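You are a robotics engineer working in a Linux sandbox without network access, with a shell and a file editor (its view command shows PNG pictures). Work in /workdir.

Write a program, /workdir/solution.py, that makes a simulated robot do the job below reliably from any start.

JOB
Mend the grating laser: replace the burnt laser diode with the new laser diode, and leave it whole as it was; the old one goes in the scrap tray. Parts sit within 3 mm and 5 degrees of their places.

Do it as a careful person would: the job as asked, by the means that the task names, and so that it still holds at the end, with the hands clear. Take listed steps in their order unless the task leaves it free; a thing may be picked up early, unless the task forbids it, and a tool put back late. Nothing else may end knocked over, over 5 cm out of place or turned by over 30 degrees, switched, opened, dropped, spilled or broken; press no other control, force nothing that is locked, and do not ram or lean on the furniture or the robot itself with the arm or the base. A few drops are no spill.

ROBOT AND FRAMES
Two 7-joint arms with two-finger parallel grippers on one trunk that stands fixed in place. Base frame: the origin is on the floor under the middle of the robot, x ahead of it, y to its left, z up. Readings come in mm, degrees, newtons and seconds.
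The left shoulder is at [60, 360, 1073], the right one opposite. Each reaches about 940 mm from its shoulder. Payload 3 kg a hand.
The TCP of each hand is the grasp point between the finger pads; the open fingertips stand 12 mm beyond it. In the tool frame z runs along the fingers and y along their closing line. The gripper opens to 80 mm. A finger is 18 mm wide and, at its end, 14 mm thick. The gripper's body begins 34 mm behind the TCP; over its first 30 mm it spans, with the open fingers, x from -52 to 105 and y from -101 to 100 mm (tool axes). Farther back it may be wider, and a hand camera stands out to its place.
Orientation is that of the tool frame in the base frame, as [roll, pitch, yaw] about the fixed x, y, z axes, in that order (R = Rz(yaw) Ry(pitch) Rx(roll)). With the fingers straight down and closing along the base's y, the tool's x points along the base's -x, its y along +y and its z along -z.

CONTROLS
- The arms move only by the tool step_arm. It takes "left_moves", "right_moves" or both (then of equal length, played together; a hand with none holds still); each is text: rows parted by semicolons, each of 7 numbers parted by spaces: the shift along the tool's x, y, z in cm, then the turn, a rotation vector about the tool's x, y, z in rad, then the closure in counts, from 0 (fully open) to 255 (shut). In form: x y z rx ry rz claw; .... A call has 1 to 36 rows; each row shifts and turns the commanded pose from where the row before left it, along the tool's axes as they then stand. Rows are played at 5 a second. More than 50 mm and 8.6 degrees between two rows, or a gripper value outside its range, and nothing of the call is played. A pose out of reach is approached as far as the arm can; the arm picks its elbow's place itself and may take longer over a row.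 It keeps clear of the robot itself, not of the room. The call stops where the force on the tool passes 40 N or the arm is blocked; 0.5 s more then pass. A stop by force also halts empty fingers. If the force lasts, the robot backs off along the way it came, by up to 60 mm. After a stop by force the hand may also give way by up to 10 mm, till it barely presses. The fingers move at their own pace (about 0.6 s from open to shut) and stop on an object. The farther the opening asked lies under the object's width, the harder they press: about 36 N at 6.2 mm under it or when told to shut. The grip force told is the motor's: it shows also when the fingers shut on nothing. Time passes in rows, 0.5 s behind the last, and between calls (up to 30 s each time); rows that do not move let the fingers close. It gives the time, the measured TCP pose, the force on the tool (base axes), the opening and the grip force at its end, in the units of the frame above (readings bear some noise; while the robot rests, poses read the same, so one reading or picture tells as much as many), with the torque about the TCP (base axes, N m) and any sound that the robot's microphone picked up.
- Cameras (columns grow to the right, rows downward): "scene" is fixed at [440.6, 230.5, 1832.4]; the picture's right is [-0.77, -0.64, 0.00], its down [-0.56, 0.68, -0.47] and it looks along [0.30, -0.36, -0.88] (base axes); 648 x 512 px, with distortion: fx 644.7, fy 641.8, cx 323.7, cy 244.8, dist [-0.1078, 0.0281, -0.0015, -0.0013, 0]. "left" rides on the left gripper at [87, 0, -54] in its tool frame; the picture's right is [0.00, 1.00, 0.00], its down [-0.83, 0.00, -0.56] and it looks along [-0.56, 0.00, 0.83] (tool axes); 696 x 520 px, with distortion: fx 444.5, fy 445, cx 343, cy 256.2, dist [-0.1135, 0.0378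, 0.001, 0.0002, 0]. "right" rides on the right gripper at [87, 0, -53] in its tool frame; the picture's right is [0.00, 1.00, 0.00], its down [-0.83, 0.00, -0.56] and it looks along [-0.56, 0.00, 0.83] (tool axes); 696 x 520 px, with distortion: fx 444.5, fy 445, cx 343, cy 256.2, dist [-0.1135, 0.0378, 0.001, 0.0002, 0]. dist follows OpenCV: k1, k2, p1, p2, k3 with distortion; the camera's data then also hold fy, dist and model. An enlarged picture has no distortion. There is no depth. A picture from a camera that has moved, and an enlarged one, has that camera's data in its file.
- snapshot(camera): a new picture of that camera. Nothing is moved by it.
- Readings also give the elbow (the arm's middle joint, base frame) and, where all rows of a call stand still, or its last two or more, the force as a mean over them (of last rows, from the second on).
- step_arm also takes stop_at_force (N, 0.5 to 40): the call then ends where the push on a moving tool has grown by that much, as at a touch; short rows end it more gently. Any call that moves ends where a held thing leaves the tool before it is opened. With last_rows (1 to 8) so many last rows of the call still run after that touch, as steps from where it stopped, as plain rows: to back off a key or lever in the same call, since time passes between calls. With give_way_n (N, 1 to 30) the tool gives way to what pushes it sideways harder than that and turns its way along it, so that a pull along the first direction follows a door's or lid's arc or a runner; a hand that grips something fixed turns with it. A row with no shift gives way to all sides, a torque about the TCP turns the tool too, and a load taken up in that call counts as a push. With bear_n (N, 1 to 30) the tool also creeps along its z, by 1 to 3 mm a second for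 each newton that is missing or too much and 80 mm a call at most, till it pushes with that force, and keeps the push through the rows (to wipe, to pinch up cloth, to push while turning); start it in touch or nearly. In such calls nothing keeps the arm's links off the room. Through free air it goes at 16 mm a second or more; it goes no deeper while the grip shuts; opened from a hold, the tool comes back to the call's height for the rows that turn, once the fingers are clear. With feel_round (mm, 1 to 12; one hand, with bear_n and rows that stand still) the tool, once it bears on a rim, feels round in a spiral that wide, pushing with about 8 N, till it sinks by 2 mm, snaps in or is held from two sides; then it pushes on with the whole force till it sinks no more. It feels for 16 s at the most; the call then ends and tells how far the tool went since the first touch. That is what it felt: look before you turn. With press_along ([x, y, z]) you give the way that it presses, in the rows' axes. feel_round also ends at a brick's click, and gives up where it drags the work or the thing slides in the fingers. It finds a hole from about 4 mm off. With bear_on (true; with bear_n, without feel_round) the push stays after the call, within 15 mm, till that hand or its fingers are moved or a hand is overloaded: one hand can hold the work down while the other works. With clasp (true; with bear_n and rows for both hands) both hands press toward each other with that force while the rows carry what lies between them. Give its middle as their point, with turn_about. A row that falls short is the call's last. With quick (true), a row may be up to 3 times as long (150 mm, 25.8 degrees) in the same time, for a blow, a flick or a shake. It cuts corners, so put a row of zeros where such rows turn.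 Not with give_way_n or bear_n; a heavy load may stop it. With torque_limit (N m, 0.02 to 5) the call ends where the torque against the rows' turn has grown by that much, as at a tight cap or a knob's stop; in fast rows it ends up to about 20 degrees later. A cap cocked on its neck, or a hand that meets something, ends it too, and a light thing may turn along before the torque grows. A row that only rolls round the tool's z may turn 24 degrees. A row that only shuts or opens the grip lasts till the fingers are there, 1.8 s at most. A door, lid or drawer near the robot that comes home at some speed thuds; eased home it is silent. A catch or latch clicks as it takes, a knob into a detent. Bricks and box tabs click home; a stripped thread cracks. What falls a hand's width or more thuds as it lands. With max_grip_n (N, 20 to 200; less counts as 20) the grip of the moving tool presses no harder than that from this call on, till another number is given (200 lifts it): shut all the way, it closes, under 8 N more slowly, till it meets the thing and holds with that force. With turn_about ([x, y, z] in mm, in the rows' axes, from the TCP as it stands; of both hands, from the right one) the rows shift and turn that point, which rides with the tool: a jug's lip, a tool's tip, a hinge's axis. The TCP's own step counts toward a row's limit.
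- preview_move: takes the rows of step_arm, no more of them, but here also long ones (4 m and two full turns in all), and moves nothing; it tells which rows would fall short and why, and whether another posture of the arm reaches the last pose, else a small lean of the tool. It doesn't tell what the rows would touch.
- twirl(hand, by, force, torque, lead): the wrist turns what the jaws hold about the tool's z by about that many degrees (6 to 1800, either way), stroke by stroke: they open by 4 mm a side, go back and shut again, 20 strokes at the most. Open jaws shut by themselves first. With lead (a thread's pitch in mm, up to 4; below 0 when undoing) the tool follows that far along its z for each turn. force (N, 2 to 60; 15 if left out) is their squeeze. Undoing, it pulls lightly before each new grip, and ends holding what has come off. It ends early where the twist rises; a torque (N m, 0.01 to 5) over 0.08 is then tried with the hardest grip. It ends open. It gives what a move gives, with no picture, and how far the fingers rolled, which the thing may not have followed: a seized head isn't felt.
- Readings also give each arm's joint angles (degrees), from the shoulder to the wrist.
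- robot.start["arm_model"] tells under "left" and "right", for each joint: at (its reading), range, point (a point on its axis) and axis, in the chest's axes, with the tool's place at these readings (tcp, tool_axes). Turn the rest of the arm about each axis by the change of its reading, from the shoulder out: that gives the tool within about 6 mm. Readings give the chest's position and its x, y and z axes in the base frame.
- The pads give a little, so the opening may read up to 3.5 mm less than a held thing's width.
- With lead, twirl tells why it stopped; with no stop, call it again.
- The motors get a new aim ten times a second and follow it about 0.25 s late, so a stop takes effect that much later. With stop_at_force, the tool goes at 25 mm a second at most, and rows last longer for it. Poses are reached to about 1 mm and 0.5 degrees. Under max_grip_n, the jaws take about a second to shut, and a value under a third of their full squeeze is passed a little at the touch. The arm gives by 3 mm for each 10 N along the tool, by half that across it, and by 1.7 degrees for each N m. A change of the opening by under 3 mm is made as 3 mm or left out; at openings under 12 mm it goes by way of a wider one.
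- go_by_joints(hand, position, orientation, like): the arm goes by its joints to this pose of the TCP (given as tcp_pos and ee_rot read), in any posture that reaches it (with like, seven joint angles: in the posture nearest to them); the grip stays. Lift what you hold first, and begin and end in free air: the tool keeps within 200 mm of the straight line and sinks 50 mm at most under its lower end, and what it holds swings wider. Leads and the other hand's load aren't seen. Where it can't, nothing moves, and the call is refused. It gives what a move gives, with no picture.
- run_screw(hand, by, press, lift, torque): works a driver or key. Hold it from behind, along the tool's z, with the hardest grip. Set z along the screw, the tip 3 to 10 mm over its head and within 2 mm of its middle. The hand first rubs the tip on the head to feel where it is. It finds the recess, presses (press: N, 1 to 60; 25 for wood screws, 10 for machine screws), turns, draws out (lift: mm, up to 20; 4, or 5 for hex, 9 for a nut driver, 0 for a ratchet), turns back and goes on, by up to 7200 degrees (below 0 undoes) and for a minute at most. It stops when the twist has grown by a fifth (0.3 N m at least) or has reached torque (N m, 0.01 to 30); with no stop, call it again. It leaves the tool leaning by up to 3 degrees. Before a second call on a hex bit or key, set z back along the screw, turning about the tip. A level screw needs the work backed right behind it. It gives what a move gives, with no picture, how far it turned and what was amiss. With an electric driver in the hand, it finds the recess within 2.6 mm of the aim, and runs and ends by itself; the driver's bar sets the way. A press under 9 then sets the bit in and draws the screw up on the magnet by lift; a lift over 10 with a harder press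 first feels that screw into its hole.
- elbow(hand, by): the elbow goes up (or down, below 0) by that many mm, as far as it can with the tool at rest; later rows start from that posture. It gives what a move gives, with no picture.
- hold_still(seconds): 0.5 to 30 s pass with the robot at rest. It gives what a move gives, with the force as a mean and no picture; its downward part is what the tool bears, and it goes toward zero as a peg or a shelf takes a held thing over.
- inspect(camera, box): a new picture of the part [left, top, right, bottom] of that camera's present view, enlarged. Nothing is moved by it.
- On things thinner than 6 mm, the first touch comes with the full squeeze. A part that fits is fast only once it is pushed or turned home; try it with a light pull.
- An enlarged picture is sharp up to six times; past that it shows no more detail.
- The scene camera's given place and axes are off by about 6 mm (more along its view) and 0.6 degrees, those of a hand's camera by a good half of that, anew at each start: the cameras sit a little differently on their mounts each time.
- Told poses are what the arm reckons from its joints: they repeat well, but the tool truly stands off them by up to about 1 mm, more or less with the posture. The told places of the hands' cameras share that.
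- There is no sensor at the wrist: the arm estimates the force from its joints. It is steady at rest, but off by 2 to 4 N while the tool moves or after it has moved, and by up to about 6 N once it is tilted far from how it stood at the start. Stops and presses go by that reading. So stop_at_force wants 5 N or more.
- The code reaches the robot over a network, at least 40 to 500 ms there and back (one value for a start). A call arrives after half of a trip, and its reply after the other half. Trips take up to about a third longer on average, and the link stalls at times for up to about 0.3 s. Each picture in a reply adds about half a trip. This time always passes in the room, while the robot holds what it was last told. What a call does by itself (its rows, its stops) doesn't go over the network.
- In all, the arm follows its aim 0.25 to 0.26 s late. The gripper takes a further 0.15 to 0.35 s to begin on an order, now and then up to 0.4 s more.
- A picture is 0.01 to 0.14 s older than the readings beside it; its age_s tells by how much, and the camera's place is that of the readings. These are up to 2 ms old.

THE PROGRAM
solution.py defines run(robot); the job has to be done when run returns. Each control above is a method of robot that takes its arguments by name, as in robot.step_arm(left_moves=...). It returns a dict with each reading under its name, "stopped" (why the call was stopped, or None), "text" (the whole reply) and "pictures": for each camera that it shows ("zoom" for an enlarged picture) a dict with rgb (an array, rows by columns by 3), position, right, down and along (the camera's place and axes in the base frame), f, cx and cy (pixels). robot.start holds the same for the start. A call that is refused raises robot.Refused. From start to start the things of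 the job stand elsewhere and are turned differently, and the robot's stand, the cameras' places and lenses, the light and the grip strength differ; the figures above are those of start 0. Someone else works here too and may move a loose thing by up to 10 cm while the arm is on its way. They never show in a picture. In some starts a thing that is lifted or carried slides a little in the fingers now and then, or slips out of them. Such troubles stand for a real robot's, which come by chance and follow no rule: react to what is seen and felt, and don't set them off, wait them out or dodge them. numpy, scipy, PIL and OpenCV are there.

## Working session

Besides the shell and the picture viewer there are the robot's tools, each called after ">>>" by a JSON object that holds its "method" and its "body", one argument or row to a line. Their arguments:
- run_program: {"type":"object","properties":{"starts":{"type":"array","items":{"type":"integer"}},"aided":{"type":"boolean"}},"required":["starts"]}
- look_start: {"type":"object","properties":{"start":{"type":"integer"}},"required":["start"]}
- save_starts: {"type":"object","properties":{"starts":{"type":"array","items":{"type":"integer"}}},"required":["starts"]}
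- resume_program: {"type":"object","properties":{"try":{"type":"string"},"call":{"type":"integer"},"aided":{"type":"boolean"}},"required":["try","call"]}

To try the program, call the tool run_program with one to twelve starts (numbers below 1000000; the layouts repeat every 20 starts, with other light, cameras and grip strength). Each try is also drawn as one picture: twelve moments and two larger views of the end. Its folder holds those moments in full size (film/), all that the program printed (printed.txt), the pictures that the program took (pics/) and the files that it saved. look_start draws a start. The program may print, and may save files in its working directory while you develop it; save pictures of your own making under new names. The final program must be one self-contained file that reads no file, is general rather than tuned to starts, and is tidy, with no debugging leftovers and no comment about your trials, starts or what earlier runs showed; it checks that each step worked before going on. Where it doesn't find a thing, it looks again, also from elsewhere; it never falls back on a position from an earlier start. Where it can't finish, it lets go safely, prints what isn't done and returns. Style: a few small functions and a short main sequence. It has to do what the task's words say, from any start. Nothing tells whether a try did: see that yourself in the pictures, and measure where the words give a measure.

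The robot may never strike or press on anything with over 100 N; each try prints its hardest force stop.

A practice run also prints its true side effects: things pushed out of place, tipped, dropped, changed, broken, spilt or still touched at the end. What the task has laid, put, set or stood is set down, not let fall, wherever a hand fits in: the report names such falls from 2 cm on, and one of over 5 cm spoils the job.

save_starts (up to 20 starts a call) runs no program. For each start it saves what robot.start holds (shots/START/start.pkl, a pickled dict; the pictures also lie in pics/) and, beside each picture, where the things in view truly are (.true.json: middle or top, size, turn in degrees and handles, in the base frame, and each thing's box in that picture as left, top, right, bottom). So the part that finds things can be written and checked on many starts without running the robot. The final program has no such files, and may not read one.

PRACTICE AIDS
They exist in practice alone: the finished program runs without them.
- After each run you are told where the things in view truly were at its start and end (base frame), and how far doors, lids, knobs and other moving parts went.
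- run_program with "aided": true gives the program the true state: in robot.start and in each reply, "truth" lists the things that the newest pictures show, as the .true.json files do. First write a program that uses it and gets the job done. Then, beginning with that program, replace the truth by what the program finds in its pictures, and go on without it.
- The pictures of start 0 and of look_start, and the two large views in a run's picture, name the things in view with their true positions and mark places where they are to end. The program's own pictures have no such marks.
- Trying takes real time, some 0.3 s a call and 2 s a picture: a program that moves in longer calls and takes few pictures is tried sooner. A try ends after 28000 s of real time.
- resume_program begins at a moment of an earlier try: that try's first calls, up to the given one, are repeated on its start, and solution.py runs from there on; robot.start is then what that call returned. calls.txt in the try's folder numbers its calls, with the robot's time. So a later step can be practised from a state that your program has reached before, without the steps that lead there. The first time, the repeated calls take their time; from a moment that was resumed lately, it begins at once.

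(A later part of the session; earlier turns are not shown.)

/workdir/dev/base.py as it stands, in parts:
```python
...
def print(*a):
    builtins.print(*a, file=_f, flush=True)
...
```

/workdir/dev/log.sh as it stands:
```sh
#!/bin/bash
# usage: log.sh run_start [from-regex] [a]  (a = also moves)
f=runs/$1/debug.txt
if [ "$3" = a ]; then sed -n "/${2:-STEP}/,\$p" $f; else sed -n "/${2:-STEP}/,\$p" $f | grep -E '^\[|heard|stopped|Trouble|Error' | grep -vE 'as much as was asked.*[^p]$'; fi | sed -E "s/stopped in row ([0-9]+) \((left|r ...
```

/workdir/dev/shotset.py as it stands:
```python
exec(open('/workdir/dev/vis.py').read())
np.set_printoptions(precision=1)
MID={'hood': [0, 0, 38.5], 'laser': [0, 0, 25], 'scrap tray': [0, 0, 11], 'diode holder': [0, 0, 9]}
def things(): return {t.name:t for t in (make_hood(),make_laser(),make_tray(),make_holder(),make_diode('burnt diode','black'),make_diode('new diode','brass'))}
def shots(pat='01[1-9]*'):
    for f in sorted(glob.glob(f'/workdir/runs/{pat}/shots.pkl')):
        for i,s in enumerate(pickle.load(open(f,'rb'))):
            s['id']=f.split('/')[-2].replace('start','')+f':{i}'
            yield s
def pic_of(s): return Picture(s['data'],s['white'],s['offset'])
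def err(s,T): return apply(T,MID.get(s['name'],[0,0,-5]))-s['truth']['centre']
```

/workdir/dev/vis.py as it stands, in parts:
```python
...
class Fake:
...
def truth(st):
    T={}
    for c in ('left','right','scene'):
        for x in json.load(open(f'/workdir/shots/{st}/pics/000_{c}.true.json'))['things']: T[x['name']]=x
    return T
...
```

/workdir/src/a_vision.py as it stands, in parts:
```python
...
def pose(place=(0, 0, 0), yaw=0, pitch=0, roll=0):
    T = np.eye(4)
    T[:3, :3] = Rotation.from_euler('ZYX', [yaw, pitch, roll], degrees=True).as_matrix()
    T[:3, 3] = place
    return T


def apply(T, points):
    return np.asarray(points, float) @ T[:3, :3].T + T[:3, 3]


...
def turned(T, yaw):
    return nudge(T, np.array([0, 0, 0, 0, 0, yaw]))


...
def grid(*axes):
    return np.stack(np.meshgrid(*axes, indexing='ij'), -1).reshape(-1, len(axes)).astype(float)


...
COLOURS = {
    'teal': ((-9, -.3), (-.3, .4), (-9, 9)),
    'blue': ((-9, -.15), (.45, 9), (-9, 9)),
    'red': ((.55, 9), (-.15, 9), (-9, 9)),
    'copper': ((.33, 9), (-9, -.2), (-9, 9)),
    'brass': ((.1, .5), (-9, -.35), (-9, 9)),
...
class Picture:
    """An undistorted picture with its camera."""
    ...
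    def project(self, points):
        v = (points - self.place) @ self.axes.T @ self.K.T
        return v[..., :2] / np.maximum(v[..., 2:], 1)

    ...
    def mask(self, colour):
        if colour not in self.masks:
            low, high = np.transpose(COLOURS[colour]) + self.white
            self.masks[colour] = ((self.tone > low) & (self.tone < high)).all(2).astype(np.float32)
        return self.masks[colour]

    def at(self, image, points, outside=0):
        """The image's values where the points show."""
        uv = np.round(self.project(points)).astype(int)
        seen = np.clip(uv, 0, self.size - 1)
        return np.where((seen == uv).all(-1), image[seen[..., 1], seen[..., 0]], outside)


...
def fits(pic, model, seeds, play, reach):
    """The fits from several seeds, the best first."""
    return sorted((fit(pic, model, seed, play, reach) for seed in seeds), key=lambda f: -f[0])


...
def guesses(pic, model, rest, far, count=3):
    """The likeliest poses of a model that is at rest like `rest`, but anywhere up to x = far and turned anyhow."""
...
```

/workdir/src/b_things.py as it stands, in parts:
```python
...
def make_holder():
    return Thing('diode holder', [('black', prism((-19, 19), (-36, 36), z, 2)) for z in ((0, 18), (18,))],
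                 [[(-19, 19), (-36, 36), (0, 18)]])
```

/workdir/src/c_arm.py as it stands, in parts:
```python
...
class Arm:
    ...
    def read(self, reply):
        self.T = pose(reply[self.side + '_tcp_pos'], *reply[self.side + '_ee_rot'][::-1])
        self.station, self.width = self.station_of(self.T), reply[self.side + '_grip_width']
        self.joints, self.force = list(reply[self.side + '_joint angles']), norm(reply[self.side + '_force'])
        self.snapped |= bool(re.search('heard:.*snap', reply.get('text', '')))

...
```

```bash
cd /workdir; export OMP_NUM_THREADS=1 OPENBLAS_NUM_THREADS=1; cat > dev/fullpics.py <<'EOF'
exec(open('/workdir/dev/shotset.py').read())
from PIL import Image
def load(f):
    d=json.load(open(f[:-4]+'.json')); d['rgb']=np.array(Image.open(f).convert('RGB')); d['position']=np.array(d['position']); return d
def fullpics(pat='01[1-9]*'):
    for run in sorted(glob.glob(f'/workdir/runs/{pat}')):
        st=int(run.split('start')[-1]); white={}
        for f in sorted(glob.glob(run+'/pics/*_left.png')+glob.glob(run+'/pics/*_right.png')):
            n=f.split('/')[-1]
            if n.startswith('000'): continue
            side=n[4:-4]; d=load(f)
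            if side not in white: white[side]=Picture(d).white
            yield run.split('/')[-1]+':'+n[:-4], st, Picture(d,white[side])
EOF
cat > /tmp/t.py <<'EOF'
exec(open('/workdir/dev/fullpics.py').read())
np.set_printoptions(precision=2)
import collections
cnt=collections.Counter()
for name,st,pic in fullpics('01[34]*'):
    h=truth(st%20)['diode holder']; T=pose([*h['centre'][:2],870],h['yaw'])
    top=apply(T,grid(np.linspace(-14,14,5),np.linspace(-30,30,9),[18]))
    uv=pic.project(top)
    if ((uv<5)|(uv>pic.size-5)).any(): continue
    key=name.split(':')[0],name[-4:]; cnt[key]+=1
    if cnt[key]>2: continue
    ring=apply(T,np.vstack([grid([-45,45],np.linspace(-60,60,9),[0]),grid(np.linspace(-45,45,7),[-60,60],[0])]))
    t=np.median([pic.at(pic.tone[...,k],top) for k in range(3)],1); r=np.median([pic.at(pic.tone[...,k],ring) for k in range(3)],1)
    print(name, 'white',pic.white,'top',t-pic.white,'ring',r-pic.white,'ring20',f'{np.percentile(pic.at(pic.tone[...,2],ring),20)-pic.white[2]:.2f}', 'med',f'{np.median(pic.tone[...,2])-pic.white[2]:.2f}', f'mask {pic.at(pic.mask("black"),top).mean():.2f}')
EOF
python3 /tmp/t.py
```

```text
013_start13:004_right white [ 0.06 -0.12  4.38] top [-0.03  0.09 -0.47] ring [ 0.01 -0.02 -0.2 ] ring20 -0.30 med 0.00 mask 0.76
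013_start13:005_left white [ 0.07 -0.15  4.68] top [-0.03  0.11 -0.56] ring [-0.01  0.04  0.3 ] ring20 -0.04 med 0.00 mask 1.00
013_start13:006_right white [ 0.06 -0.12  4.38] top [-0.03  0.1  -0.36] ring [ 0.01 -0.02 -0.09] ring20 -0.18 med 0.12 mask 0.31
013_start13:016_left white [ 0.07 -0.15  4.68] top [-0.03  0.1  -0.57] ring [-0.01  0.06  0.39] ring20 -0.02 med 0.03 mask 1.00
013_start14:004_right white [ 0.07 -0.18  4.49] top [-0.03  0.07 -0.52] ring [ 0.02 -0.03 -0.17] ring20 -0.39 med 0.00 mask 1.00
013_start14:005_left white [ 0.15 -0.23  4.76] top [-0.03  0.09 -0.7 ] ring [-0.01  0.04  0.15] ring20 -0.68 med 0.00 mask 1.00
013_start14:006_right white [ 0.07 -0.18  4.49] top [-0.02  0.07 -0.52] ring [ 0.02 -0.03 -0.17] ring20 -0.40 med 0.00 mask 1.00
013_start14:017_left white [ 0.15 -0.23  4.76] top [-0.03  0.1  -0.7 ] ring [-0.    0.04  0.13] ring20 -0.68 med -0.02 mask 1.00
013_start17:004_right white [ 0.03 -0.12  4.4 ] top [-0.02  0.07 -0.48] ring [ 0.03 -0.06 -0.06] ring20 -0.43 med 0.00 mask 0.76
013_start17:005_left white [ 0.04 -0.17  4.79] top [-0.04  0.11 -0.65] ring [-0.01  0.06  0.22] ring20 -0.46 med 0.00 mask 1.00
013_start17:006_right white [ 0.03 -0.12  4.4 ] top [-0.02  0.08 -0.31] ring [ 0.02 -0.06  0.09] ring20 -0.28 med 0.15 mask 0.29
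013_start17:016_left white [ 0.04 -0.17  4.79] top [-0.04  0.11 -0.75] ring [-0.01  0.06  0.15] ring20 -0.59 med -0.11 mask 1.00
013_start18:004_right white [ 0.04 -0.19  4.36] top [-0.04  0.1  -0.45] ring [ 0.01 -0.01  0.05] ring20 -0.36 med 0.00 mask 0.56
013_start18:005_left white [ 0.08 -0.23  4.85] top [-0.04  0.11 -0.67] ring [-0.02  0.04  0.03] ring20 -0.61 med 0.00 mask 1.00
013_start18:006_right white [ 0.04 -0.19  4.36] top [-0.04  0.09 -0.38] ring [ 0.01 -0.01  0.11] ring20 -0.29 med 0.06 mask 0.11
013_start18:018_left white [ 0.08 -0.23  4.85] top [-0.04  0.11 -0.68] ring [-0.02  0.03  0.11] ring20 -0.70 med -0.05 mask 1.00
013_start5:004_right white [ 0.12 -0.18  4.68] top [-0.03  0.08 -0.49] ring [ 0.02 -0.   -0.11] ring20 -0.44 med 0.00 mask 0.98
013_start5:005_left white [ 0.1  -0.2   4.87] top [-0.03  0.11 -0.68] ring [-0.01  0.07 -0.08] ring20 -0.71 med 0.00 mask 1.00
013_start5:006_right white [ 0.12 -0.18  4.68] top [-0.03  0.08 -0.48] ring [ 0.02 -0.01 -0.11] ring20 -0.42 med 0.01 mask 0.98
013_start5:010_left white [ 0.1  -0.2   4.87] top [-0.03  0.11 -0.73] ring [-0.01  0.07 -0.11] ring20 -0.75 med -0.05 mask 1.00
013_start7:004_right white [ 0.07 -0.16  4.75] top [-0.03  0.09 -0.43] ring [ 0.01  0.02 -0.03] ring20 -0.46 med 0.00 mask 0.29
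013_start7:005_left white [ 0.09 -0.18  4.95] top [-0.03  0.1  -0.64] ring [-0.    0.02 -0.09] ring20 -0.51 med 0.00 mask 1.00
013_start7:006_right white [ 0.07 -0.16  4.75] top [-0.03  0.09 -0.43] ring [ 0.01  0.02 -0.05] ring20 -0.45 med 0.00 mask 0.36
013_start7:020_left white [ 0.09 -0.18  4.95] top [-0.04  0.1  -0.66] ring [-0.01  0.03 -0.02] ring20 -0.61 med -0.02 mask 1.00
014_start13:004_right white [ 0.06 -0.11  4.38] top [-0.03  0.09 -0.47] ring [ 0.01 -0.02 -0.19] ring20 -0.28 med 0.00 mask 0.69
014_start13:005_left white [ 0.07 -0.15  4.68] top [-0.03  0.11 -0.56] ring [-0.01  0.04  0.29] ring20 -0.13 med 0.00 mask 1.00
014_start13:006_right white [ 0.06 -0.11  4.38] top [-0.03  0.09 -0.35] ring [ 0.01 -0.03 -0.08] ring20 -0.18 med 0.12 mask 0.33
014_start13:014_left white [ 0.07 -0.15  4.68] top [-0.03  0.1  -0.54] ring [-0.01  0.06  0.42] ring20 0.06 med 0.06 mask 1.00
014_start14:004_right white [ 0.08 -0.18  4.49] top [-0.03  0.07 -0.53] ring [ 0.02 -0.02 -0.17] ring20 -0.41 med 0.00 mask 1.00
014_start14:005_left white [ 0.15 -0.23  4.76] top [-0.03  0.09 -0.7 ] ring [-0.    0.04  0.16] ring20 -0.69 med 0.00 mask 1.00
014_start14:006_right white [ 0.08 -0.18  4.49] top [-0.02  0.07 -0.53] ring [ 0.02 -0.03 -0.2 ] ring20 -0.42 med 0.00 mask 1.00
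014_start14:017_left white [ 0.15 -0.23  4.76] top [-0.03  0.1  -0.7 ] ring [-0.01  0.04  0.14] ring20 -0.68 med -0.02 mask 1.00
014_start17:004_right white [ 0.03 -0.12  4.4 ] top [-0.02  0.08 -0.47] ring [ 0.03 -0.06 -0.06] ring20 -0.45 med 0.00 mask 0.80
014_start17:005_left white [ 0.04 -0.17  4.79] top [-0.04  0.11 -0.65] ring [-0.01  0.06  0.22] ring20 -0.46 med 0.00 mask 1.00
014_start17:006_right white [ 0.03 -0.12  4.4 ] top [-0.02  0.09 -0.31] ring [ 0.03 -0.06  0.09] ring20 -0.29 med 0.15 mask 0.27
014_start17:016_left white [ 0.04 -0.17  4.79] top [-0.04  0.11 -0.74] ring [-0.01  0.06  0.13] ring20 -0.60 med -0.11 mask 1.00
014_start5:004_right white [ 0.12 -0.18  4.68] top [-0.03  0.08 -0.49] ring [ 0.02 -0.   -0.08] ring20 -0.39 med 0.00 mask 1.00
014_start5:005_left white [ 0.1  -0.21  4.86] top [-0.03  0.11 -0.68] ring [-0.    0.07 -0.08] ring20 -0.71 med 0.00 mask 1.00
014_start5:006_right white [ 0.12 -0.18  4.68] top [-0.03  0.08 -0.49] ring [ 0.02 -0.   -0.07] ring20 -0.39 med 0.01 mask 0.98
014_start5:017_left white [ 0.1  -0.21  4.86] top [-0.04  0.12 -0.61] ring [-0.    0.06  0.03] ring20 -0.69 med 0.02 mask 1.00
```

```bash
cd /workdir; export OMP_NUM_THREADS=1 OPENBLAS_NUM_THREADS=1; cat > /tmp/t.py <<'EOF'
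exec(open('/workdir/dev/fullpics.py').read())
np.set_printoptions(precision=1)
import collections
COLOURS['slate']=((-.2,.03),(.02,.4),(-9,-.2))
COLOURS['slate2']=((-.2,.06),(-.02,.4),(-9,-.25))
def items():
    for st in range(20):
        s=Fake(st).start
        for c in ('left','right'): yield f's{st}:{c}',st,Picture(s['pictures'][c])
    cnt=collections.Counter()
    for name,st,pic in fullpics('01[0-4]*'):
        key=st,name[-4:],tuple((pic.place/40).round()); cnt[key]+=1
        if cnt[key]==1: yield name,st,pic
res=collections.Counter()
for i,(name,st,pic) in enumerate(items()):
    if i%2!=int(sys.argv[1]): continue
    h=truth(st%20).get('diode holder')
    if not h: continue
    T=pose([*h['centre'][:2],870],h['yaw'])
    uv=pic.project(apply(T,make_holder().points))
    if ((uv<5)|(uv>pic.size-5)).any(): continue
    out=name
    for col in ('black','slate','slate2'):
        H=make_holder(); model=[(col,p) for _,p in H.model]
        seeds=list(guesses(pic,model,pose((0,0,870)),900))
        F=fits(pic,model,seeds,H.play,6)
        ok=[(k,s) for k,(s,S) in enumerate(F) if norm(S[:2,3]-T[:2,3])<12]
        bad=[s for s,S in F if norm(S[:2,3]-T[:2,3])>=12]
        out+=f' | {col} '+(f'{ok[0][1]:.2f}' if ok else '----')+f' bad {max(bad,default=0):.2f}'
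        res[col]+=bool(ok) and ok[0][1]>.25
    res['n']+=1
    print(out,flush=True)
print(res)
EOF
(python3 /tmp/t.py 0 > /tmp/o0 & python3 /tmp/t.py 1 > /tmp/o1; wait); cat /tmp/o0 /tmp/o1 | sort | cut -c1-130
```

```text
010_start14:009_right | black 0.84 bad 0.25 | slate 0.81 bad 0.06 | slate2 0.33 bad 0.27
010_start14:010_left | black 0.98 bad 0.19 | slate ---- bad 0.13 | slate2 0.93 bad 0.25
010_start14:021_right | black ---- bad 0.24 | slate 0.70 bad 0.21 | slate2 0.68 bad 0.49
010_start5:006_right | black 0.86 bad 0.47 | slate 0.85 bad 0.00 | slate2 0.89 bad 0.14
010_start5:007_left | black 0.92 bad 0.25 | slate ---- bad 0.16 | slate2 0.87 bad 0.22
010_start5:018_right | black ---- bad 0.37 | slate 0.73 bad 0.22 | slate2 0.73 bad 0.42
010_start5:025_left | black 0.96 bad 0.31 | slate ---- bad 0.17 | slate2 0.95 bad 0.14
010_start5:034_right | black ---- bad 0.13 | slate 0.84 bad 0.30 | slate2 0.82 bad 0.16
010_start5:040_right | black ---- bad 0.26 | slate ---- bad 0.32 | slate2 ---- bad 0.28
011_start14:004_right | black 0.81 bad 0.25 | slate 0.82 bad 0.00 | slate2 0.88 bad 0.25
011_start14:081_left | black 0.99 bad 0.29 | slate 0.92 bad 0.43 | slate2 0.98 bad 0.46
011_start14:089_left | black 0.99 bad 0.27 | slate 0.88 bad 0.18 | slate2 0.98 bad 0.37
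011_start14:106_right | black 0.35 bad 0.33 | slate 0.82 bad 0.42 | slate2 0.89 bad 0.47
011_start18:004_right | black ---- bad 0.23 | slate 0.95 bad 0.00 | slate2 0.94 bad 0.20
011_start18:005_left | black 0.94 bad 0.27 | slate ---- bad 0.16 | slate2 0.88 bad 0.17
011_start18:011_right | black ---- bad 0.46 | slate 0.74 bad 0.21 | slate2 0.72 bad 0.31
011_start18:016_left | black 0.94 bad 0.16 | slate ---- bad 0.16 | slate2 0.96 bad 0.16
013_start13:004_right | black 0.17 bad 0.30 | slate 0.83 bad 0.32 | slate2 ---- bad 0.00
013_start13:005_left | black 0.89 bad 0.21 | slate 0.91 bad 0.19 | slate2 0.91 bad 0.33
013_start13:011_right | black ---- bad 0.25 | slate 0.92 bad 0.00 | slate2 ---- bad 0.26
013_start13:016_left | black ---- bad 0.21 | slate ---- bad 0.18 | slate2 0.92 bad 0.33
013_start17:004_right | black 0.63 bad 0.26 | slate 0.82 bad 0.16 | slate2 0.83 bad 0.18
013_start17:005_left | black ---- bad 0.18 | slate ---- bad 0.27 | slate2 0.92 bad 0.48
013_start17:011_right | black ---- bad 0.15 | slate 0.78 bad 0.24 | slate2 0.78 bad 0.15
013_start17:033_right | black ---- bad 0.27 | slate ---- bad 0.48 | slate2 ---- bad 0.46
013_start17:391_left | black 0.98 bad 0.20 | slate 0.99 bad 0.12 | slate2 0.98 bad 0.29
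013_start18:329_right | black ---- bad 0.28 | slate 0.88 bad 0.29 | slate2 0.94 bad 0.28
013_start5:034_right | black ---- bad 0.23 | slate ---- bad 0.29 | slate2 ---- bad 0.52
013_start5:111_right | black ---- bad 0.33 | slate 0.61 bad 0.44 | slate2 0.71 bad 0.14
013_start7:004_right | black ---- bad 0.31 | slate 0.97 bad 0.00 | slate2 0.98 bad 0.19
013_start7:005_left | black 0.98 bad 0.25 | slate 0.97 bad 0.16 | slate2 0.90 bad 0.21
013_start7:011_right | black ---- bad 0.36 | slate 0.68 bad 0.27 | slate2 0.21 bad 0.32
013_start7:020_left | black 0.98 bad 0.56 | slate ---- bad 0.19 | slate2 0.97 bad 0.40
013_start7:026_right | black ---- bad 0.27 | slate 0.70 bad 0.47 | slate2 0.74 bad 0.47
013_start7:035_right | black ---- bad 0.21 | slate ---- bad 0.43 | slate2 ---- bad 0.53
013_start7:040_right | black ---- bad 0.33 | slate ---- bad 0.52 | slate2 ---- bad 0.53
013_start7:222_left | black 0.49 bad 0.64 | slate 0.54 bad 0.44 | slate2 0.56 bad 0.24
014_start13:005_left | black 0.88 bad 0.21 | slate 0.89 bad 0.23 | slate2 0.88 bad 0.35
014_start13:011_right | black ---- bad 0.24 | slate 0.90 bad 0.15 | slate2 ---- bad 0.14
014_start13:037_right | black ---- bad 0.15 | slate ---- bad 0.16 | slate2 ---- bad 0.43
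014_start17:037_right | black ---- bad 0.14 | slate ---- bad 0.68 | slate2 ---- bad 0.64
014_start17:125_right | black ---- bad 0.39 | slate 0.70 bad 0.27 | slate2 0.61 bad 0.24
014_start17:148_right | black ---- bad 0.38 | slate 0.63 bad 0.22 | slate2 0.68 bad 0.11
014_start17:197_left | black 0.98 bad 0.48 | slate 0.99 bad 0.09 | slate2 0.98 bad 0.36
Counter({'n': 27, 'slate2': np.int64(24), 'slate': np.int64(21), 'black': np.int64(16)})
Counter({'n': 37, 'slate': np.int64(28), 'slate2': np.int64(28), 'black': np.int64(21)})
s0:left | black 0.97 bad 0.24 | slate 0.97 bad 0.24 | slate2 0.97 bad 0.23
s0:right | black 0.98 bad 0.20 | slate 0.98 bad 0.18 | slate2 0.97 bad 0.24
s10:left | black ---- bad 0.19 | slate 0.98 bad 0.32 | slate2 0.99 bad 0.13
s11:left | black 0.98 bad 0.28 | slate 0.99 bad 0.37 | slate2 0.98 bad 0.20
s12:left | black 0.87 bad 0.20 | slate 0.98 bad 0.00 | slate2 0.98 bad 0.20
s13:left | black 0.80 bad 0.50 | slate 0.85 bad 0.00 | slate2 0.83 bad 0.07
s15:left | black 0.89 bad 0.52 | slate 0.98 bad 0.00 | slate2 0.96 bad 0.20
s16:left | black 0.86 bad 0.22 | slate 0.92 bad 0.00 | slate2 0.92 bad 0.45
s18:left | black 0.87 bad 0.31 | slate 0.94 bad 0.00 | slate2 0.93 bad 0.31
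s18:right | black 0.94 bad 0.29 | slate 0.92 bad 0.16 | slate2 0.94 bad 0.26
s19:left | black 0.93 bad 0.49 | slate 0.95 bad 0.00 | slate2 0.93 bad 0.00
s1:left | black 0.91 bad 0.52 | slate 0.92 bad 0.00 | slate2 0.92 bad 0.00
s1:right | black 0.88 bad 0.41 | slate 0.80 bad 0.18 | slate2 0.92 bad 0.17
s2:right | black 0.99 bad 0.24 | slate 0.89 bad 0.21 | slate2 0.97 bad 0.18
s3:left | black 0.69 bad 0.23 | slate 0.66 bad 0.22 | slate2 0.70 bad 0.22
s4:left | black ---- bad 0.22 | slate 0.48 bad 0.29 | slate2 ---- bad 0.26
s6:left | black 0.98 bad 0.20 | slate 0.98 bad 0.00 | slate2 0.98 bad 0.21
s6:right | black 0.97 bad 0.25 | slate 0.86 bad 0.25 | slate2 0.97 bad 0.21
s7:left | black 0.98 bad 0.32 | slate 0.99 bad 0.24 | slate2 0.99 bad 0.33
s8:left | black 0.99 bad 0.22 | slate 0.99 bad 0.24 | slate2 0.99 bad 0.24
```

```bash
cd /workdir; export OMP_NUM_THREADS=1 OPENBLAS_NUM_THREADS=1; cat > /tmp/t.py <<'EOF'
exec(open('/workdir/dev/fullpics.py').read())
COLOURS['slate']=((-.2,.03),(.02,.4),(-9,-.2))
COLOURS['slate2']=((-.2,.06),(-.02,.4),(-9,-.25))
want=['010_start14:010_left','013_start13:011_right','013_start17:005_left','013_start7:011_right','014_start17:037_right','013_start7:035_right']
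ims=[]
for name,st,pic in fullpics('01[034]_start[17]*'):
    if name in want:
        h=truth(st%20).get('diode holder'); uv=pic.project(np.array(h['centre'])).astype(int)
        a=np.clip(uv-110,0,pic.size-220); cut=lambda im: im[a[1]:a[1]+220,a[0]:a[0]+220]
        col=[cut(pic.rgb[:,:,::-1]*1.2)]+[cut(np.dstack([pic.mask(c)*255]*3)) for c in ('black','slate','slate2')]
        ims.append(np.vstack(col))
cv2.imwrite('/tmp/m.png',np.clip(np.hstack(ims),0,255).astype(np.uint8))
EOF
python3 /tmp/t.py
```

```text
(no output)
```

View /tmp/m.png

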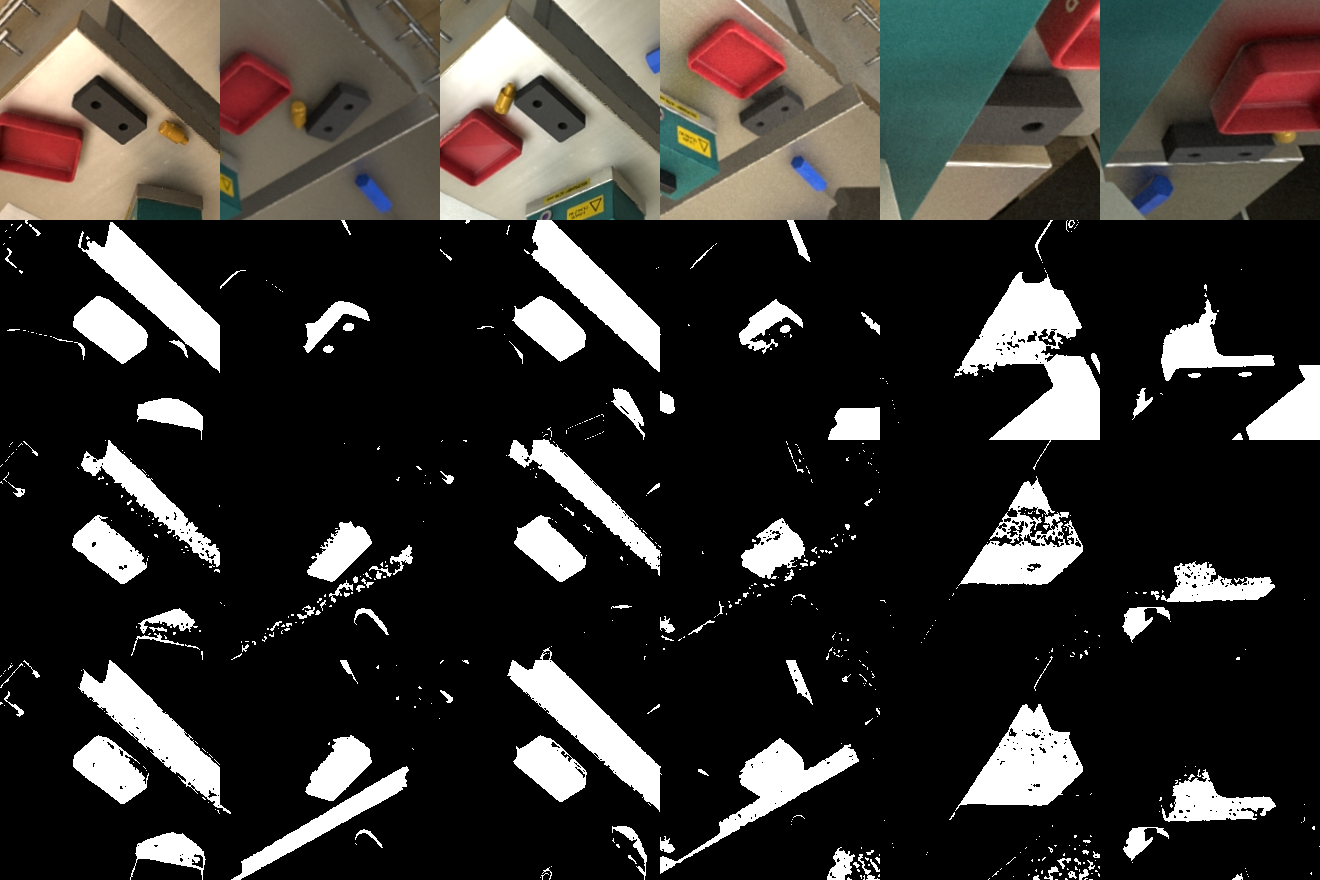

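```bash
cd /workdir; export OMP_NUM_THREADS=1 OPENBLAS_NUM_THREADS=1; cat > /tmp/t.py <<'EOF'
exec(open('/workdir/dev/fullpics.py').read())
np.set_printoptions(precision=1)
import collections
COLOURS['slate']=((-.2,.03),(.02,.4),(-9,-.2))
COLOURS['slate2']=((-.2,.06),(-.0,.4),(-9,-.22))
def likeness(pic, model, T, shifts):
    score = 0
    for colour, points in model:
        centre, spokes = points.mean(0), points[::1 + len(points) // 20] - points.mean(0)
        spokes = np.vstack([spokes] + 2 * [s * np.diag(np.ptp(points, axis=0) / 2)[:2] for s in (-1, 1)])
        for size, weight in ((.5, .5), (.85, 1), (1.3, -1)):
            score += weight * pic.at(pic.mask(colour), apply(T, centre + size * spokes) + shifts[:, None]).mean(1)
    return score
def guesses(pic, model, rest, centre, count=4):
    colour, points = model[0]
    size, middle = np.ptp(points, axis=0), apply(rest, points.mean(0))
    step=size.min()/8
    cells = grid(np.arange(-260, 190, step)+centre[0], np.arange(-420, 420, step)+centre[1], middle[2:])
    cells = cells[pic.at(cv2.blur(pic.mask(colour), (5, 5)), cells) > .5]
    cells = cells[::1 + len(cells) // 3000]
    starts = [pose(yaw=yaw) @ pose(-middle) @ rest for yaw in range(0, 360, 12)]
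    scores = np.array([likeness(pic, model, T, cells) for T in starts])
    for _ in range(count):
        if scores.max(initial=0) < .5:
            return
        turn, cell = np.unravel_index(scores.argmax(), scores.shape)
        yield from (turned(pose(cells[cell]) @ starts[turn], yaw) for yaw in (0, -18, 18))
        scores[:, norm(cells - cells[cell], axis=1) < .6 * size.max()] = 0
def items():
    for st in range(20):
        s=Fake(st).start
        for c in ('left','right'): yield f's{st}:{c}',st,Picture(s['pictures'][c])
    cnt=collections.Counter()
    for name,st,pic in fullpics('01[0-4]*'):
        key=st,name[-4:],tuple((pic.place/40).round()); cnt[key]+=1
        if cnt[key]==1: yield name,st,pic
res=collections.Counter()
for i,(name,st,pic) in enumerate(items()):
    if i%2!=int(sys.argv[1]): continue
    h=truth(st%20).get('diode holder')
    if not h: continue
    T=pose([*h['centre'][:2],870],h['yaw'])
    uv=pic.project(apply(T,make_holder().points))
    if ((uv<5)|(uv>pic.size-5)).any(): continue
    out=name; good=True
    for col in ('slate','slate2'):
        H=make_holder(); model=[(col,p) for _,p in H.model]
        seeds=list(guesses(pic,model,pose((0,0,870)),np.array(truth(st%20)['grating laser']['centre'])-(50,0,0)))
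        rank=[k//3 for k,S in enumerate(seeds) if norm(S[:2,3]-T[:2,3])<14]
        F=fits(pic,model,seeds,H.play,6)
        ok=[(k,s) for k,(s,S) in enumerate(F) if norm(S[:2,3]-T[:2,3])<12]
        bad=[s for s,S in F if norm(S[:2,3]-T[:2,3])>=12]
        out+=f' | {col} {rank[:1]} '+(f'{ok[0][1]:.2f}' if ok else '----')+f' bad {max(bad,default=0):.2f}'
        res[col]+=bool(ok) and ok[0][1]>.25
        good&=bool(ok) and ok[0][1]>.6 and rank[:1]==[0]
    res['n']+=1
    if not good: print(out,flush=True)
print(res)
EOF
(python3 /tmp/t.py 0 > /tmp/o0 & python3 /tmp/t.py 1 > /tmp/o1; wait); cat /tmp/o0 /tmp/o1 | sort | cut -c1-130
```

```text
010_start5:040_right | slate [] ---- bad 0.40 | slate2 [] 0.15 bad 0.46
013_start13:004_right | slate [0] 0.84 bad 0.00 | slate2 [0] 0.57 bad 0.34
013_start17:033_right | slate [] ---- bad 0.55 | slate2 [] ---- bad 0.50
013_start5:034_right | slate [] ---- bad 0.48 | slate2 [1] 0.18 bad 0.35
013_start5:111_right | slate [0] 0.60 bad 0.21 | slate2 [0] 0.67 bad 0.24
013_start7:005_left | slate [1] 0.97 bad 0.35 | slate2 [0] 0.94 bad 0.41
013_start7:035_right | slate [] ---- bad 0.41 | slate2 [] ---- bad 0.39
013_start7:040_right | slate [] ---- bad 0.54 | slate2 [] ---- bad 0.59
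013_start7:222_left | slate [0] 0.25 bad 0.30 | slate2 [0] 0.42 bad 0.28
014_start13:037_right | slate [] ---- bad 0.11 | slate2 [] ---- bad 0.15
014_start17:037_right | slate [] ---- bad 0.68 | slate2 [] ---- bad 0.66
014_start17:125_right | slate [0] 0.71 bad 0.12 | slate2 [0] 0.17 bad 0.32
Counter({'n': 27, 'slate': np.int64(24), 'slate2': np.int64(24)})
Counter({'n': 37, 'slate': np.int64(33), 'slate2': np.int64(32)})
s0:right | slate [0] 0.98 bad 0.30 | slate2 [] 0.98 bad 0.25
s2:right | slate [] 0.89 bad 0.24 | slate2 [] 0.97 bad 0.29
s4:left | slate [0] 0.48 bad 0.25 | slate2 [0] 0.48 bad 0.26
```

```bash
cd /workdir; grep -n -B2 -A1 'blocked' runs/014_start5/debug.txt | cut -c1-260 | head -30; cat runs/01[34]*/debug.txt | grep -E '^ +<' | awk '{print}' | python3 -c "
import sys,re,numpy as np
rows=set()
for l in sys.stdin:
    m=re.findall(r'\[([^\]]*)\]',l)
    p=np.array(m[0].split(),float); r=np.array(m[1].split(),float); J=np.array(m[3].split(),float)
    if J[1]<-15 or J[3]>132: rows.add((l.split()[1],*(np.round(p/10)*10).astype(int).tolist(),*np.round(r).astype(int).tolist(),*J.astype(int).tolist()))
for r in sorted(rows)[::3]: print(r)
" | head -40
```

```text
90-[89] seated [-114.1  -39.1  -50.7] 
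91-[91] way new diode right 11.1 [672.9  -0.5 882.4   7.4  15.    0. ] 25 965 
92:    <92> l t 157.9 n 12 [ 414.5  286.1 1197.9] [-179.9   20.3  124.2] F [-0.9  0.6 -1.4] w 79.5 J [ 35 -49 -22 144  -5  66 -37]  stopped in row 11 (left hand): the arm was blocked (forearm on something outside); the commanded pose is now the measured one
93:[92] TROUBLE the left hand did not get through: stopped in row 11 (left hand): the arm was blocked (forearm on something outside); the commanded pose is now the measured one 
94-    <93> l t 161.2 n 13 [ 475.7   93.8 1197.6] [179.9   7.8 137.9] F [ 0.2 -0.8  0.1] w 79.5 J [ 39 -17  -6 120  -1  69  -9]  
--
98-[97] seated [-113.6  -39.7  -49.9] 
99-[99] way new diode right 11.1 [672.9  -0.5 882.4   7.5  15.    0. ] 25 966 
100:    <100> l t 167.3 n 12 [ 413.2  292.9 1196.9] [179.8  20.9 123.6] F [-1.7 -1.9  1.1] w 79.5 J [ 34 -50 -23 145  -4  66 -39]  stopped in row 11 (left hand): the arm was blocked; the commanded pose is now the measured one
101:[100] TROUBLE the left hand did not get through: stopped in row 11 (left hand): the arm was blocked; the commanded pose is now the measured one 
102-    <101> l t 170.7 n 13 [ 475.6   92.9 1198.8] [-179.9    8.   137.8] F [ 0.3 -0.5  0.1] w 79.5 J [ 38 -17  -5 120   0  69  -9]  
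--
106-[105] seated [-112.9  -40.3  -49.3] 
107-[107] way new diode right 11.1 [672.3  -1.4 883.2   7.5  15.    0. ] 25 994 
108:    <108> l t 177.0 n 12 [ 409.8  299.7 1197.7] [179.9  21.2 122.8] F [ 0.  -0.9  0.2] w 79.5 J [ 33 -51 -23 145  -4  67 -41]  stopped in row 11 (left hand): the arm was blocked; the commanded pose is now the measured one
109:[108] TROUBLE the left hand did not get through: stopped in row 11 (left hand): the arm was blocked; the commanded pose is now the measured one 
110:    <109> l t 178.1 n 13 [ 410.4  299.  1197.9] [179.9  21.3 122.8] F [ 0.7 -0.7  0.3] w 79.5 J [ 33 -51 -23 145  -4  67 -41]  stopped in row 3 (left hand): the arm was blocked; the commanded pose is now the measured one
111-[110] STEP fit_new_diode 3 
--
114-[114] seated [-114.2  -39.   -50.6] 
115-[116] way new diode right 11.1 [673.4   0.4 881.8   7.5  15.    0. ] 25 932 
116:    <117> l t 187.4 n 12 [ 412.4  296.5 1192.4] [179.8  20.5 122.6] F [-0.2 -1.1  0.8] w 79.5 J [ 30 -49 -21 146  -2  66 -42]  stopped in row 11 (left hand): the arm was blocked (forearm on something outside); the commanded pose is now the measured one
117:[117] TROUBLE the left hand did not get through: stopped in row 11 (left hand): the arm was blocked (forearm on something outside); the commanded pose is now the measured one 
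118-    <118> l t 190.6 n 13 [ 476.4   92.4 1198.4] [179.9   8.  137.9] F [ 0.8  0.1 -0.7] w 79.5 J [ 34 -17  -1 120   1  69 -10]  
('l', 410, 290, 1200, -180, 20, 124, 35, -49, -22, 144, -5, 66, -37)
('l', 410, 300, 1200, 180, 21, 123, 33, -51, -23, 145, -4, 67, -41)
('l', 420, 430, 1200, -180, 22, 122, 23, -48, -33, 139, -5, 73, -59)
('l', 430, 420, 1200, -180, 22, 122, 31, -51, -36, 138, -10, 73, -54)
('l', 480, 90, 1200, -180, 8, 138, 38, -17, -5, 120, 0, 69, -9)
('l', 480, 90, 1200, 180, 8, 138, 39, -17, -6, 120, -1, 69, -9)
('l', 490, 210, 1200, -180, 8, 138, 5, -24, 10, 126, 8, 71, -29)
('l', 490, 220, 1200, -180, 8, 138, 10, -24, 6, 126, 6, 71, -28)
('l', 490, 220, 1200, -180, 8, 138, 21, -24, -4, 126, 2, 70, -25)
('l', 490, 220, 1200, -180, 8, 138, 36, -25, -16, 126, -4, 70, -20)
('l', 490, 220, 1200, -180, 8, 138, 63, -31, -37, 125, -17, 73, -9)
('l', 490, 220, 1200, 180, 8, 138, 13, -23, 3, 126, 5, 71, -27)
('l', 490, 220, 1200, 180, 8, 138, 23, -24, -5, 126, 1, 70, -24)
('l', 490, 220, 1200, 180, 8, 138, 32, -24, -13, 126, -3, 70, -21)
('l', 490, 220, 1200, 180, 8, 138, 44, -26, -22, 126, -7, 70, -17)
('l', 490, 220, 1200, 180, 8, 138, 54, -28, -30, 126, -12, 71, -13)
('l', 490, 220, 1200, 180, 8, 138, 65, -32, -38, 126, -18, 72, -8)
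('l', 490, 230, 1200, -180, 8, 138, 15, -25, 0, 127, 4, 70, -28)
('l', 490, 230, 1200, 180, 8, 138, 12, -25, 2, 127, 5, 71, -28)
('l', 490, 230, 1200, 180, 8, 138, 19, -25, -3, 127, 2, 71, -26)
('l', 500, 200, 1200, 180, 8, 138, 75, -34, -45, 124, -23, 75, -3)
('l', 500, 300, 1200, 180, 8, 138, 10, -25, -3, 127, 3, 71, -36)
('l', 500, 300, 1200, 180, 8, 138, 57, -35, -40, 126, -20, 75, -16)
('r', 410, -590, 1200, -180, 22, -122, 16, -40, -45, 128, -6, 79, -79)
('r', 420, -470, 1200, -180, 22, -122, 24, -48, -37, 137, -7, 74, -62)
('r', 430, -480, 1200, -180, 22, -122, 26, -48, -39, 136, -9, 74, -62)
('r', 470, -370, 1200, 180, 8, -138, -56, -41, 39, 129, 32, 83, -70)
('r', 480, -370, 1200, 180, 8, -138, 7, -30, -8, 131, 2, 73, -43)
('r', 480, -370, 1200, 180, 8, -138, 37, -36, -31, 130, -14, 75, -30)
('r', 480, -360, 1200, 180, 8, -138, 7, -29, -8, 130, 2, 73, -43)
('r', 490, -250, 1200, -180, 8, -138, 29, -26, -13, 127, -3, 71, -24)
('r', 490, -250, 1200, 180, 8, -138, 40, -28, -22, 127, -7, 72, -20)
('r', 490, -240, 1200, -180, 8, -138, 41, -28, -22, 127, -8, 72, -20)
('r', 490, -230, 1200, -180, 8, -138, 13, -25, 2, 127, 5, 71, -29)
('r', 490, -230, 1200, -180, 8, -138, 23, -25, -6, 127, 1, 70, -25)
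('r', 490, -230, 1200, 180, 8, -138, 12, -25, 3, 127, 5, 71, -28)
('r', 490, -230, 1200, 180, 8, -138, 23, -25, -6, 127, 1, 70, -25)
('r', 500, -260, 1200, -180, 8, -138, 12, -24, 0, 127, 4, 71, -31)
('r', 500, -260, 1200, 180, 8, -138, 8, -24, 3, 126, 6, 71, -33)
('r', 500, -250, 1200, -180, 8, -138, 10, -24, 2, 127, 5, 71, -32)
```

```bash
cd /workdir; W=170 dev/log.sh 014_start14 'STEP fit_new' | head -48; grep -hE 'seat |closed|sink|pushed' runs/014_start{5,14}/debug.txt | cut -c1-150
```

```text
[93] STEP fit_new_diode 0 
[99] look right laser 0.92 0.89 [759.2 -22.8 868.3] yaw -57.9 ERR [0.2 3.2 -1.7] ty -58.0 s21
[101] look right new diode 0.55 0.98 [650.9 95.9 877.8] yaw -172.5 z [-0.991, -0.13, 0.0] ERR [-2.2 0.6 -0.2] ty -83.0 tilt 90 s22
[101] seated [-128.1 -28.7 -49.2] 
[104] way new diode right 11.6 [650.9 95.9 883.3 7.5 -0. 0. ] 25 771 
[108] look right new diode 1.00 0.99 [651.2 94.8 878.6] yaw -172.8 z [-0.992, -0.126, 0.0] ERR [-1.8 -0.6 0.6] ty -83.0 tilt 90 s23
[108] look right diode holder NOT SEEN 0.36 s24
[108] look right diode holder NOT SEEN 0.5 s25
[110] way new diode right 11.8 [651.2 94.8 884.1 187.2 -0. 0. ] 25 782 
[113] look right new diode 0.97 0.90 [653. 96.3 878. ] yaw -172.8 z [-0.992, -0.126, 0.0] ERR [-0.1 0.9 -0. ] ty -83.0 tilt 90 s26
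[114] look right diode holder 0.75 0.68 [590.5 69.2 870.3] yaw 90.2 ERR [0.5 1.2 0.3] ty -90.0 s27
[116] way new diode right 11.8 [653. 96.3 883.5 7.2 -0. 0. ] 25 780 
[119] look right new diode 0.99 0.99 [651.1 94.8 878.3] yaw -172.8 z [-0.992, -0.126, 0.0] ERR [-1.9 -0.6 0.3] ty -83.0 tilt 90 s28
[119] look right diode holder NOT SEEN 0.36 s29
[119] look right diode holder NOT SEEN 0.5 s30
[121] way new diode right 11.8 [651.1 94.8 883.8 187.2 -0. 0. ] 25 745 
[124] look right new diode 0.93 0.91 [653. 96.3 878.1] yaw -172.8 z [-0.992, -0.126, 0.0] ERR [-0. 1. 0.1] ty -83.0 tilt 90 s31
[125] look right diode holder 0.66 0.63 [590.5 69.2 870.4] yaw 90.2 ERR [0.5 1.2 0.4] ty -90.0 s32
[127] way new diode right 11.8 [653. 96.3 883.6 7.2 -0. 0. ] 25 781 
[130] look right new diode 1.00 1.00 [651.3 94.7 878.3] yaw -172.8 z [-0.992, -0.126, 0.0] ERR [-1.7 -0.6 0.3] ty -83.0 tilt 90 s33
[130] look right diode holder NOT SEEN 0.36 s34
[130] look right diode holder NOT SEEN 0.5 s35
[130] TROUBLE the new diode is not where it was seen 
[131] STEP fit_new_diode 1 
[133] look right laser 0.92 0.88 [759.4 -22.8 867.8] yaw -57.9 ERR [0.4 3.2 -2.2] ty -58.0 s36
[135] look right new diode 0.53 0.99 [650.7 95.3 877.9] yaw -172.6 z [-0.992, -0.13, 0.0] ERR [-2.4 -0. -0.1] ty -83.0 tilt 90 s37
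[135] seated [-127.8 -29.4 -48.6] 
[138] way new diode right 11.6 [650.7 95.3 883.4 187.4 -0. 0. ] 25 731 
[141] look right new diode 0.96 0.93 [652.9 96.2 877.9] yaw -172.7 z [-0.992, -0.128, 0.0] ERR [-0.1 0.9 -0.1] ty -83.0 tilt 90 s38
[142] look right diode holder 0.81 0.71 [590.5 69.1 870.4] yaw 90.2 ERR [0.5 1.1 0.4] ty -90.0 s39
[143] way new diode right 11.8 [652.9 96.2 883.4 187.3 -0. 0. ] 25 779 
[147] take new diode short -0.7 width 14.7 
[148] carry new diode 11.8 [565.2 -236.8 883.1 120. -0. 0. ] 
[151] grip new diode 0.90 [-0.6 -1. 0.1] yaw 0.0 z [-0.006, 0.003, 1.0] ERR [0.7 0.4 1. ] ty -150.0 tilt 90 s40
[153] lay new diode short 0.2 
[156] way new diode right 11.5 [562.7 -231.6 886.7 120. -39.9 0. ] 25 12 
[160] look right new diode 0.96 0.94 [565.1 -235.3 878.5] yaw 120.0 z [-0.5, 0.866, 0.0] ERR [-0.4 0.3 0.5] ty -150.0 tilt 90 s41
[161] way new diode right 11.5 [562.6 -231. 886.9 120. -40. 0. ] 25 12 
[165] take new diode short 0.5 width 14.7 
[166] carry new diode 13.0 [741. -5.9 931.1 74.1 50. 0. ] 
[169] grip new diode 0.86 [-0.4 -0.2 -1.3] yaw 0.0 z [-0.004, 0.016, 1.0] ERR [0.4 -1.1 -0.8] ty -127.0 tilt 1 s42
[170] look right laser 0.79 0.79 [759.3 -25.8 869.1] yaw -57.6 ERR [0.3 0.2 -0.9] ty -58.0 s43
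[172] sink new diode short 5.4 [-0.2 0.2 5.4 0. -0.1 0. ] 
 <173> r t 371.9 n 8 [741.3 -8.6 930.7] [179.6 50.7 -105.7] F [-8.6 -3.3 24.8] w 14.7 J [16 40 9 91 68 36 -106] {'bear_n': 28} heard: snap
[173] pushed True [0.4 -0. -3. 0.9 0.9 -1. ] 
[178] look right new diode 0.68 0.66 [743.3 -0.2 928.4] yaw 72.7 ERR [0.3 -0.2 -0.6] ty -126.0 tilt 1 s44
[178] look right laser 0.68 0.67 [759.4 -25.3 869.3] yaw -57.4 ERR [0.4 0.7 -0.7] ty -58.0 s45
[178] seated [0.2 -0. 0.4] 
[37] seat [ 4.9 -0.1 25.8] yaw 0.3 z [0.0, 0.0, 1.0] 
[158] sink new diode short 9.8 [ 0.5  0.5  9.8 -0.3 -0.1  0.2] 
[160] pushed True [ 0.7  1.6 -0.1  1.4  1.3 -2.1] 
[186] sink hood short -0.4 [-0.1  0.6 -0.4  0.  -0.3  0. ] 
[189] closed [ 0.4 -0.4  0.2] yaw 0.1 z [-0.004, 0.005, 1.0] 
[40] seat [ 2.5 -0.4 25.8] yaw 0.3 z [0.0, 0.0, 1.0] 
[172] sink new diode short 5.4 [-0.2  0.2  5.4  0.  -0.1  0. ] 
[173] pushed True [ 0.4 -0.  -3.   0.9  0.9 -1. ] 
[203] sink hood short 6.6 [ 1.   0.4  6.6  0.1 -0.1  0. ] 
[207] closed [-0.  -0.8  1.2] yaw -0.0 z [-0.001, 0.003, 1.0] 
```

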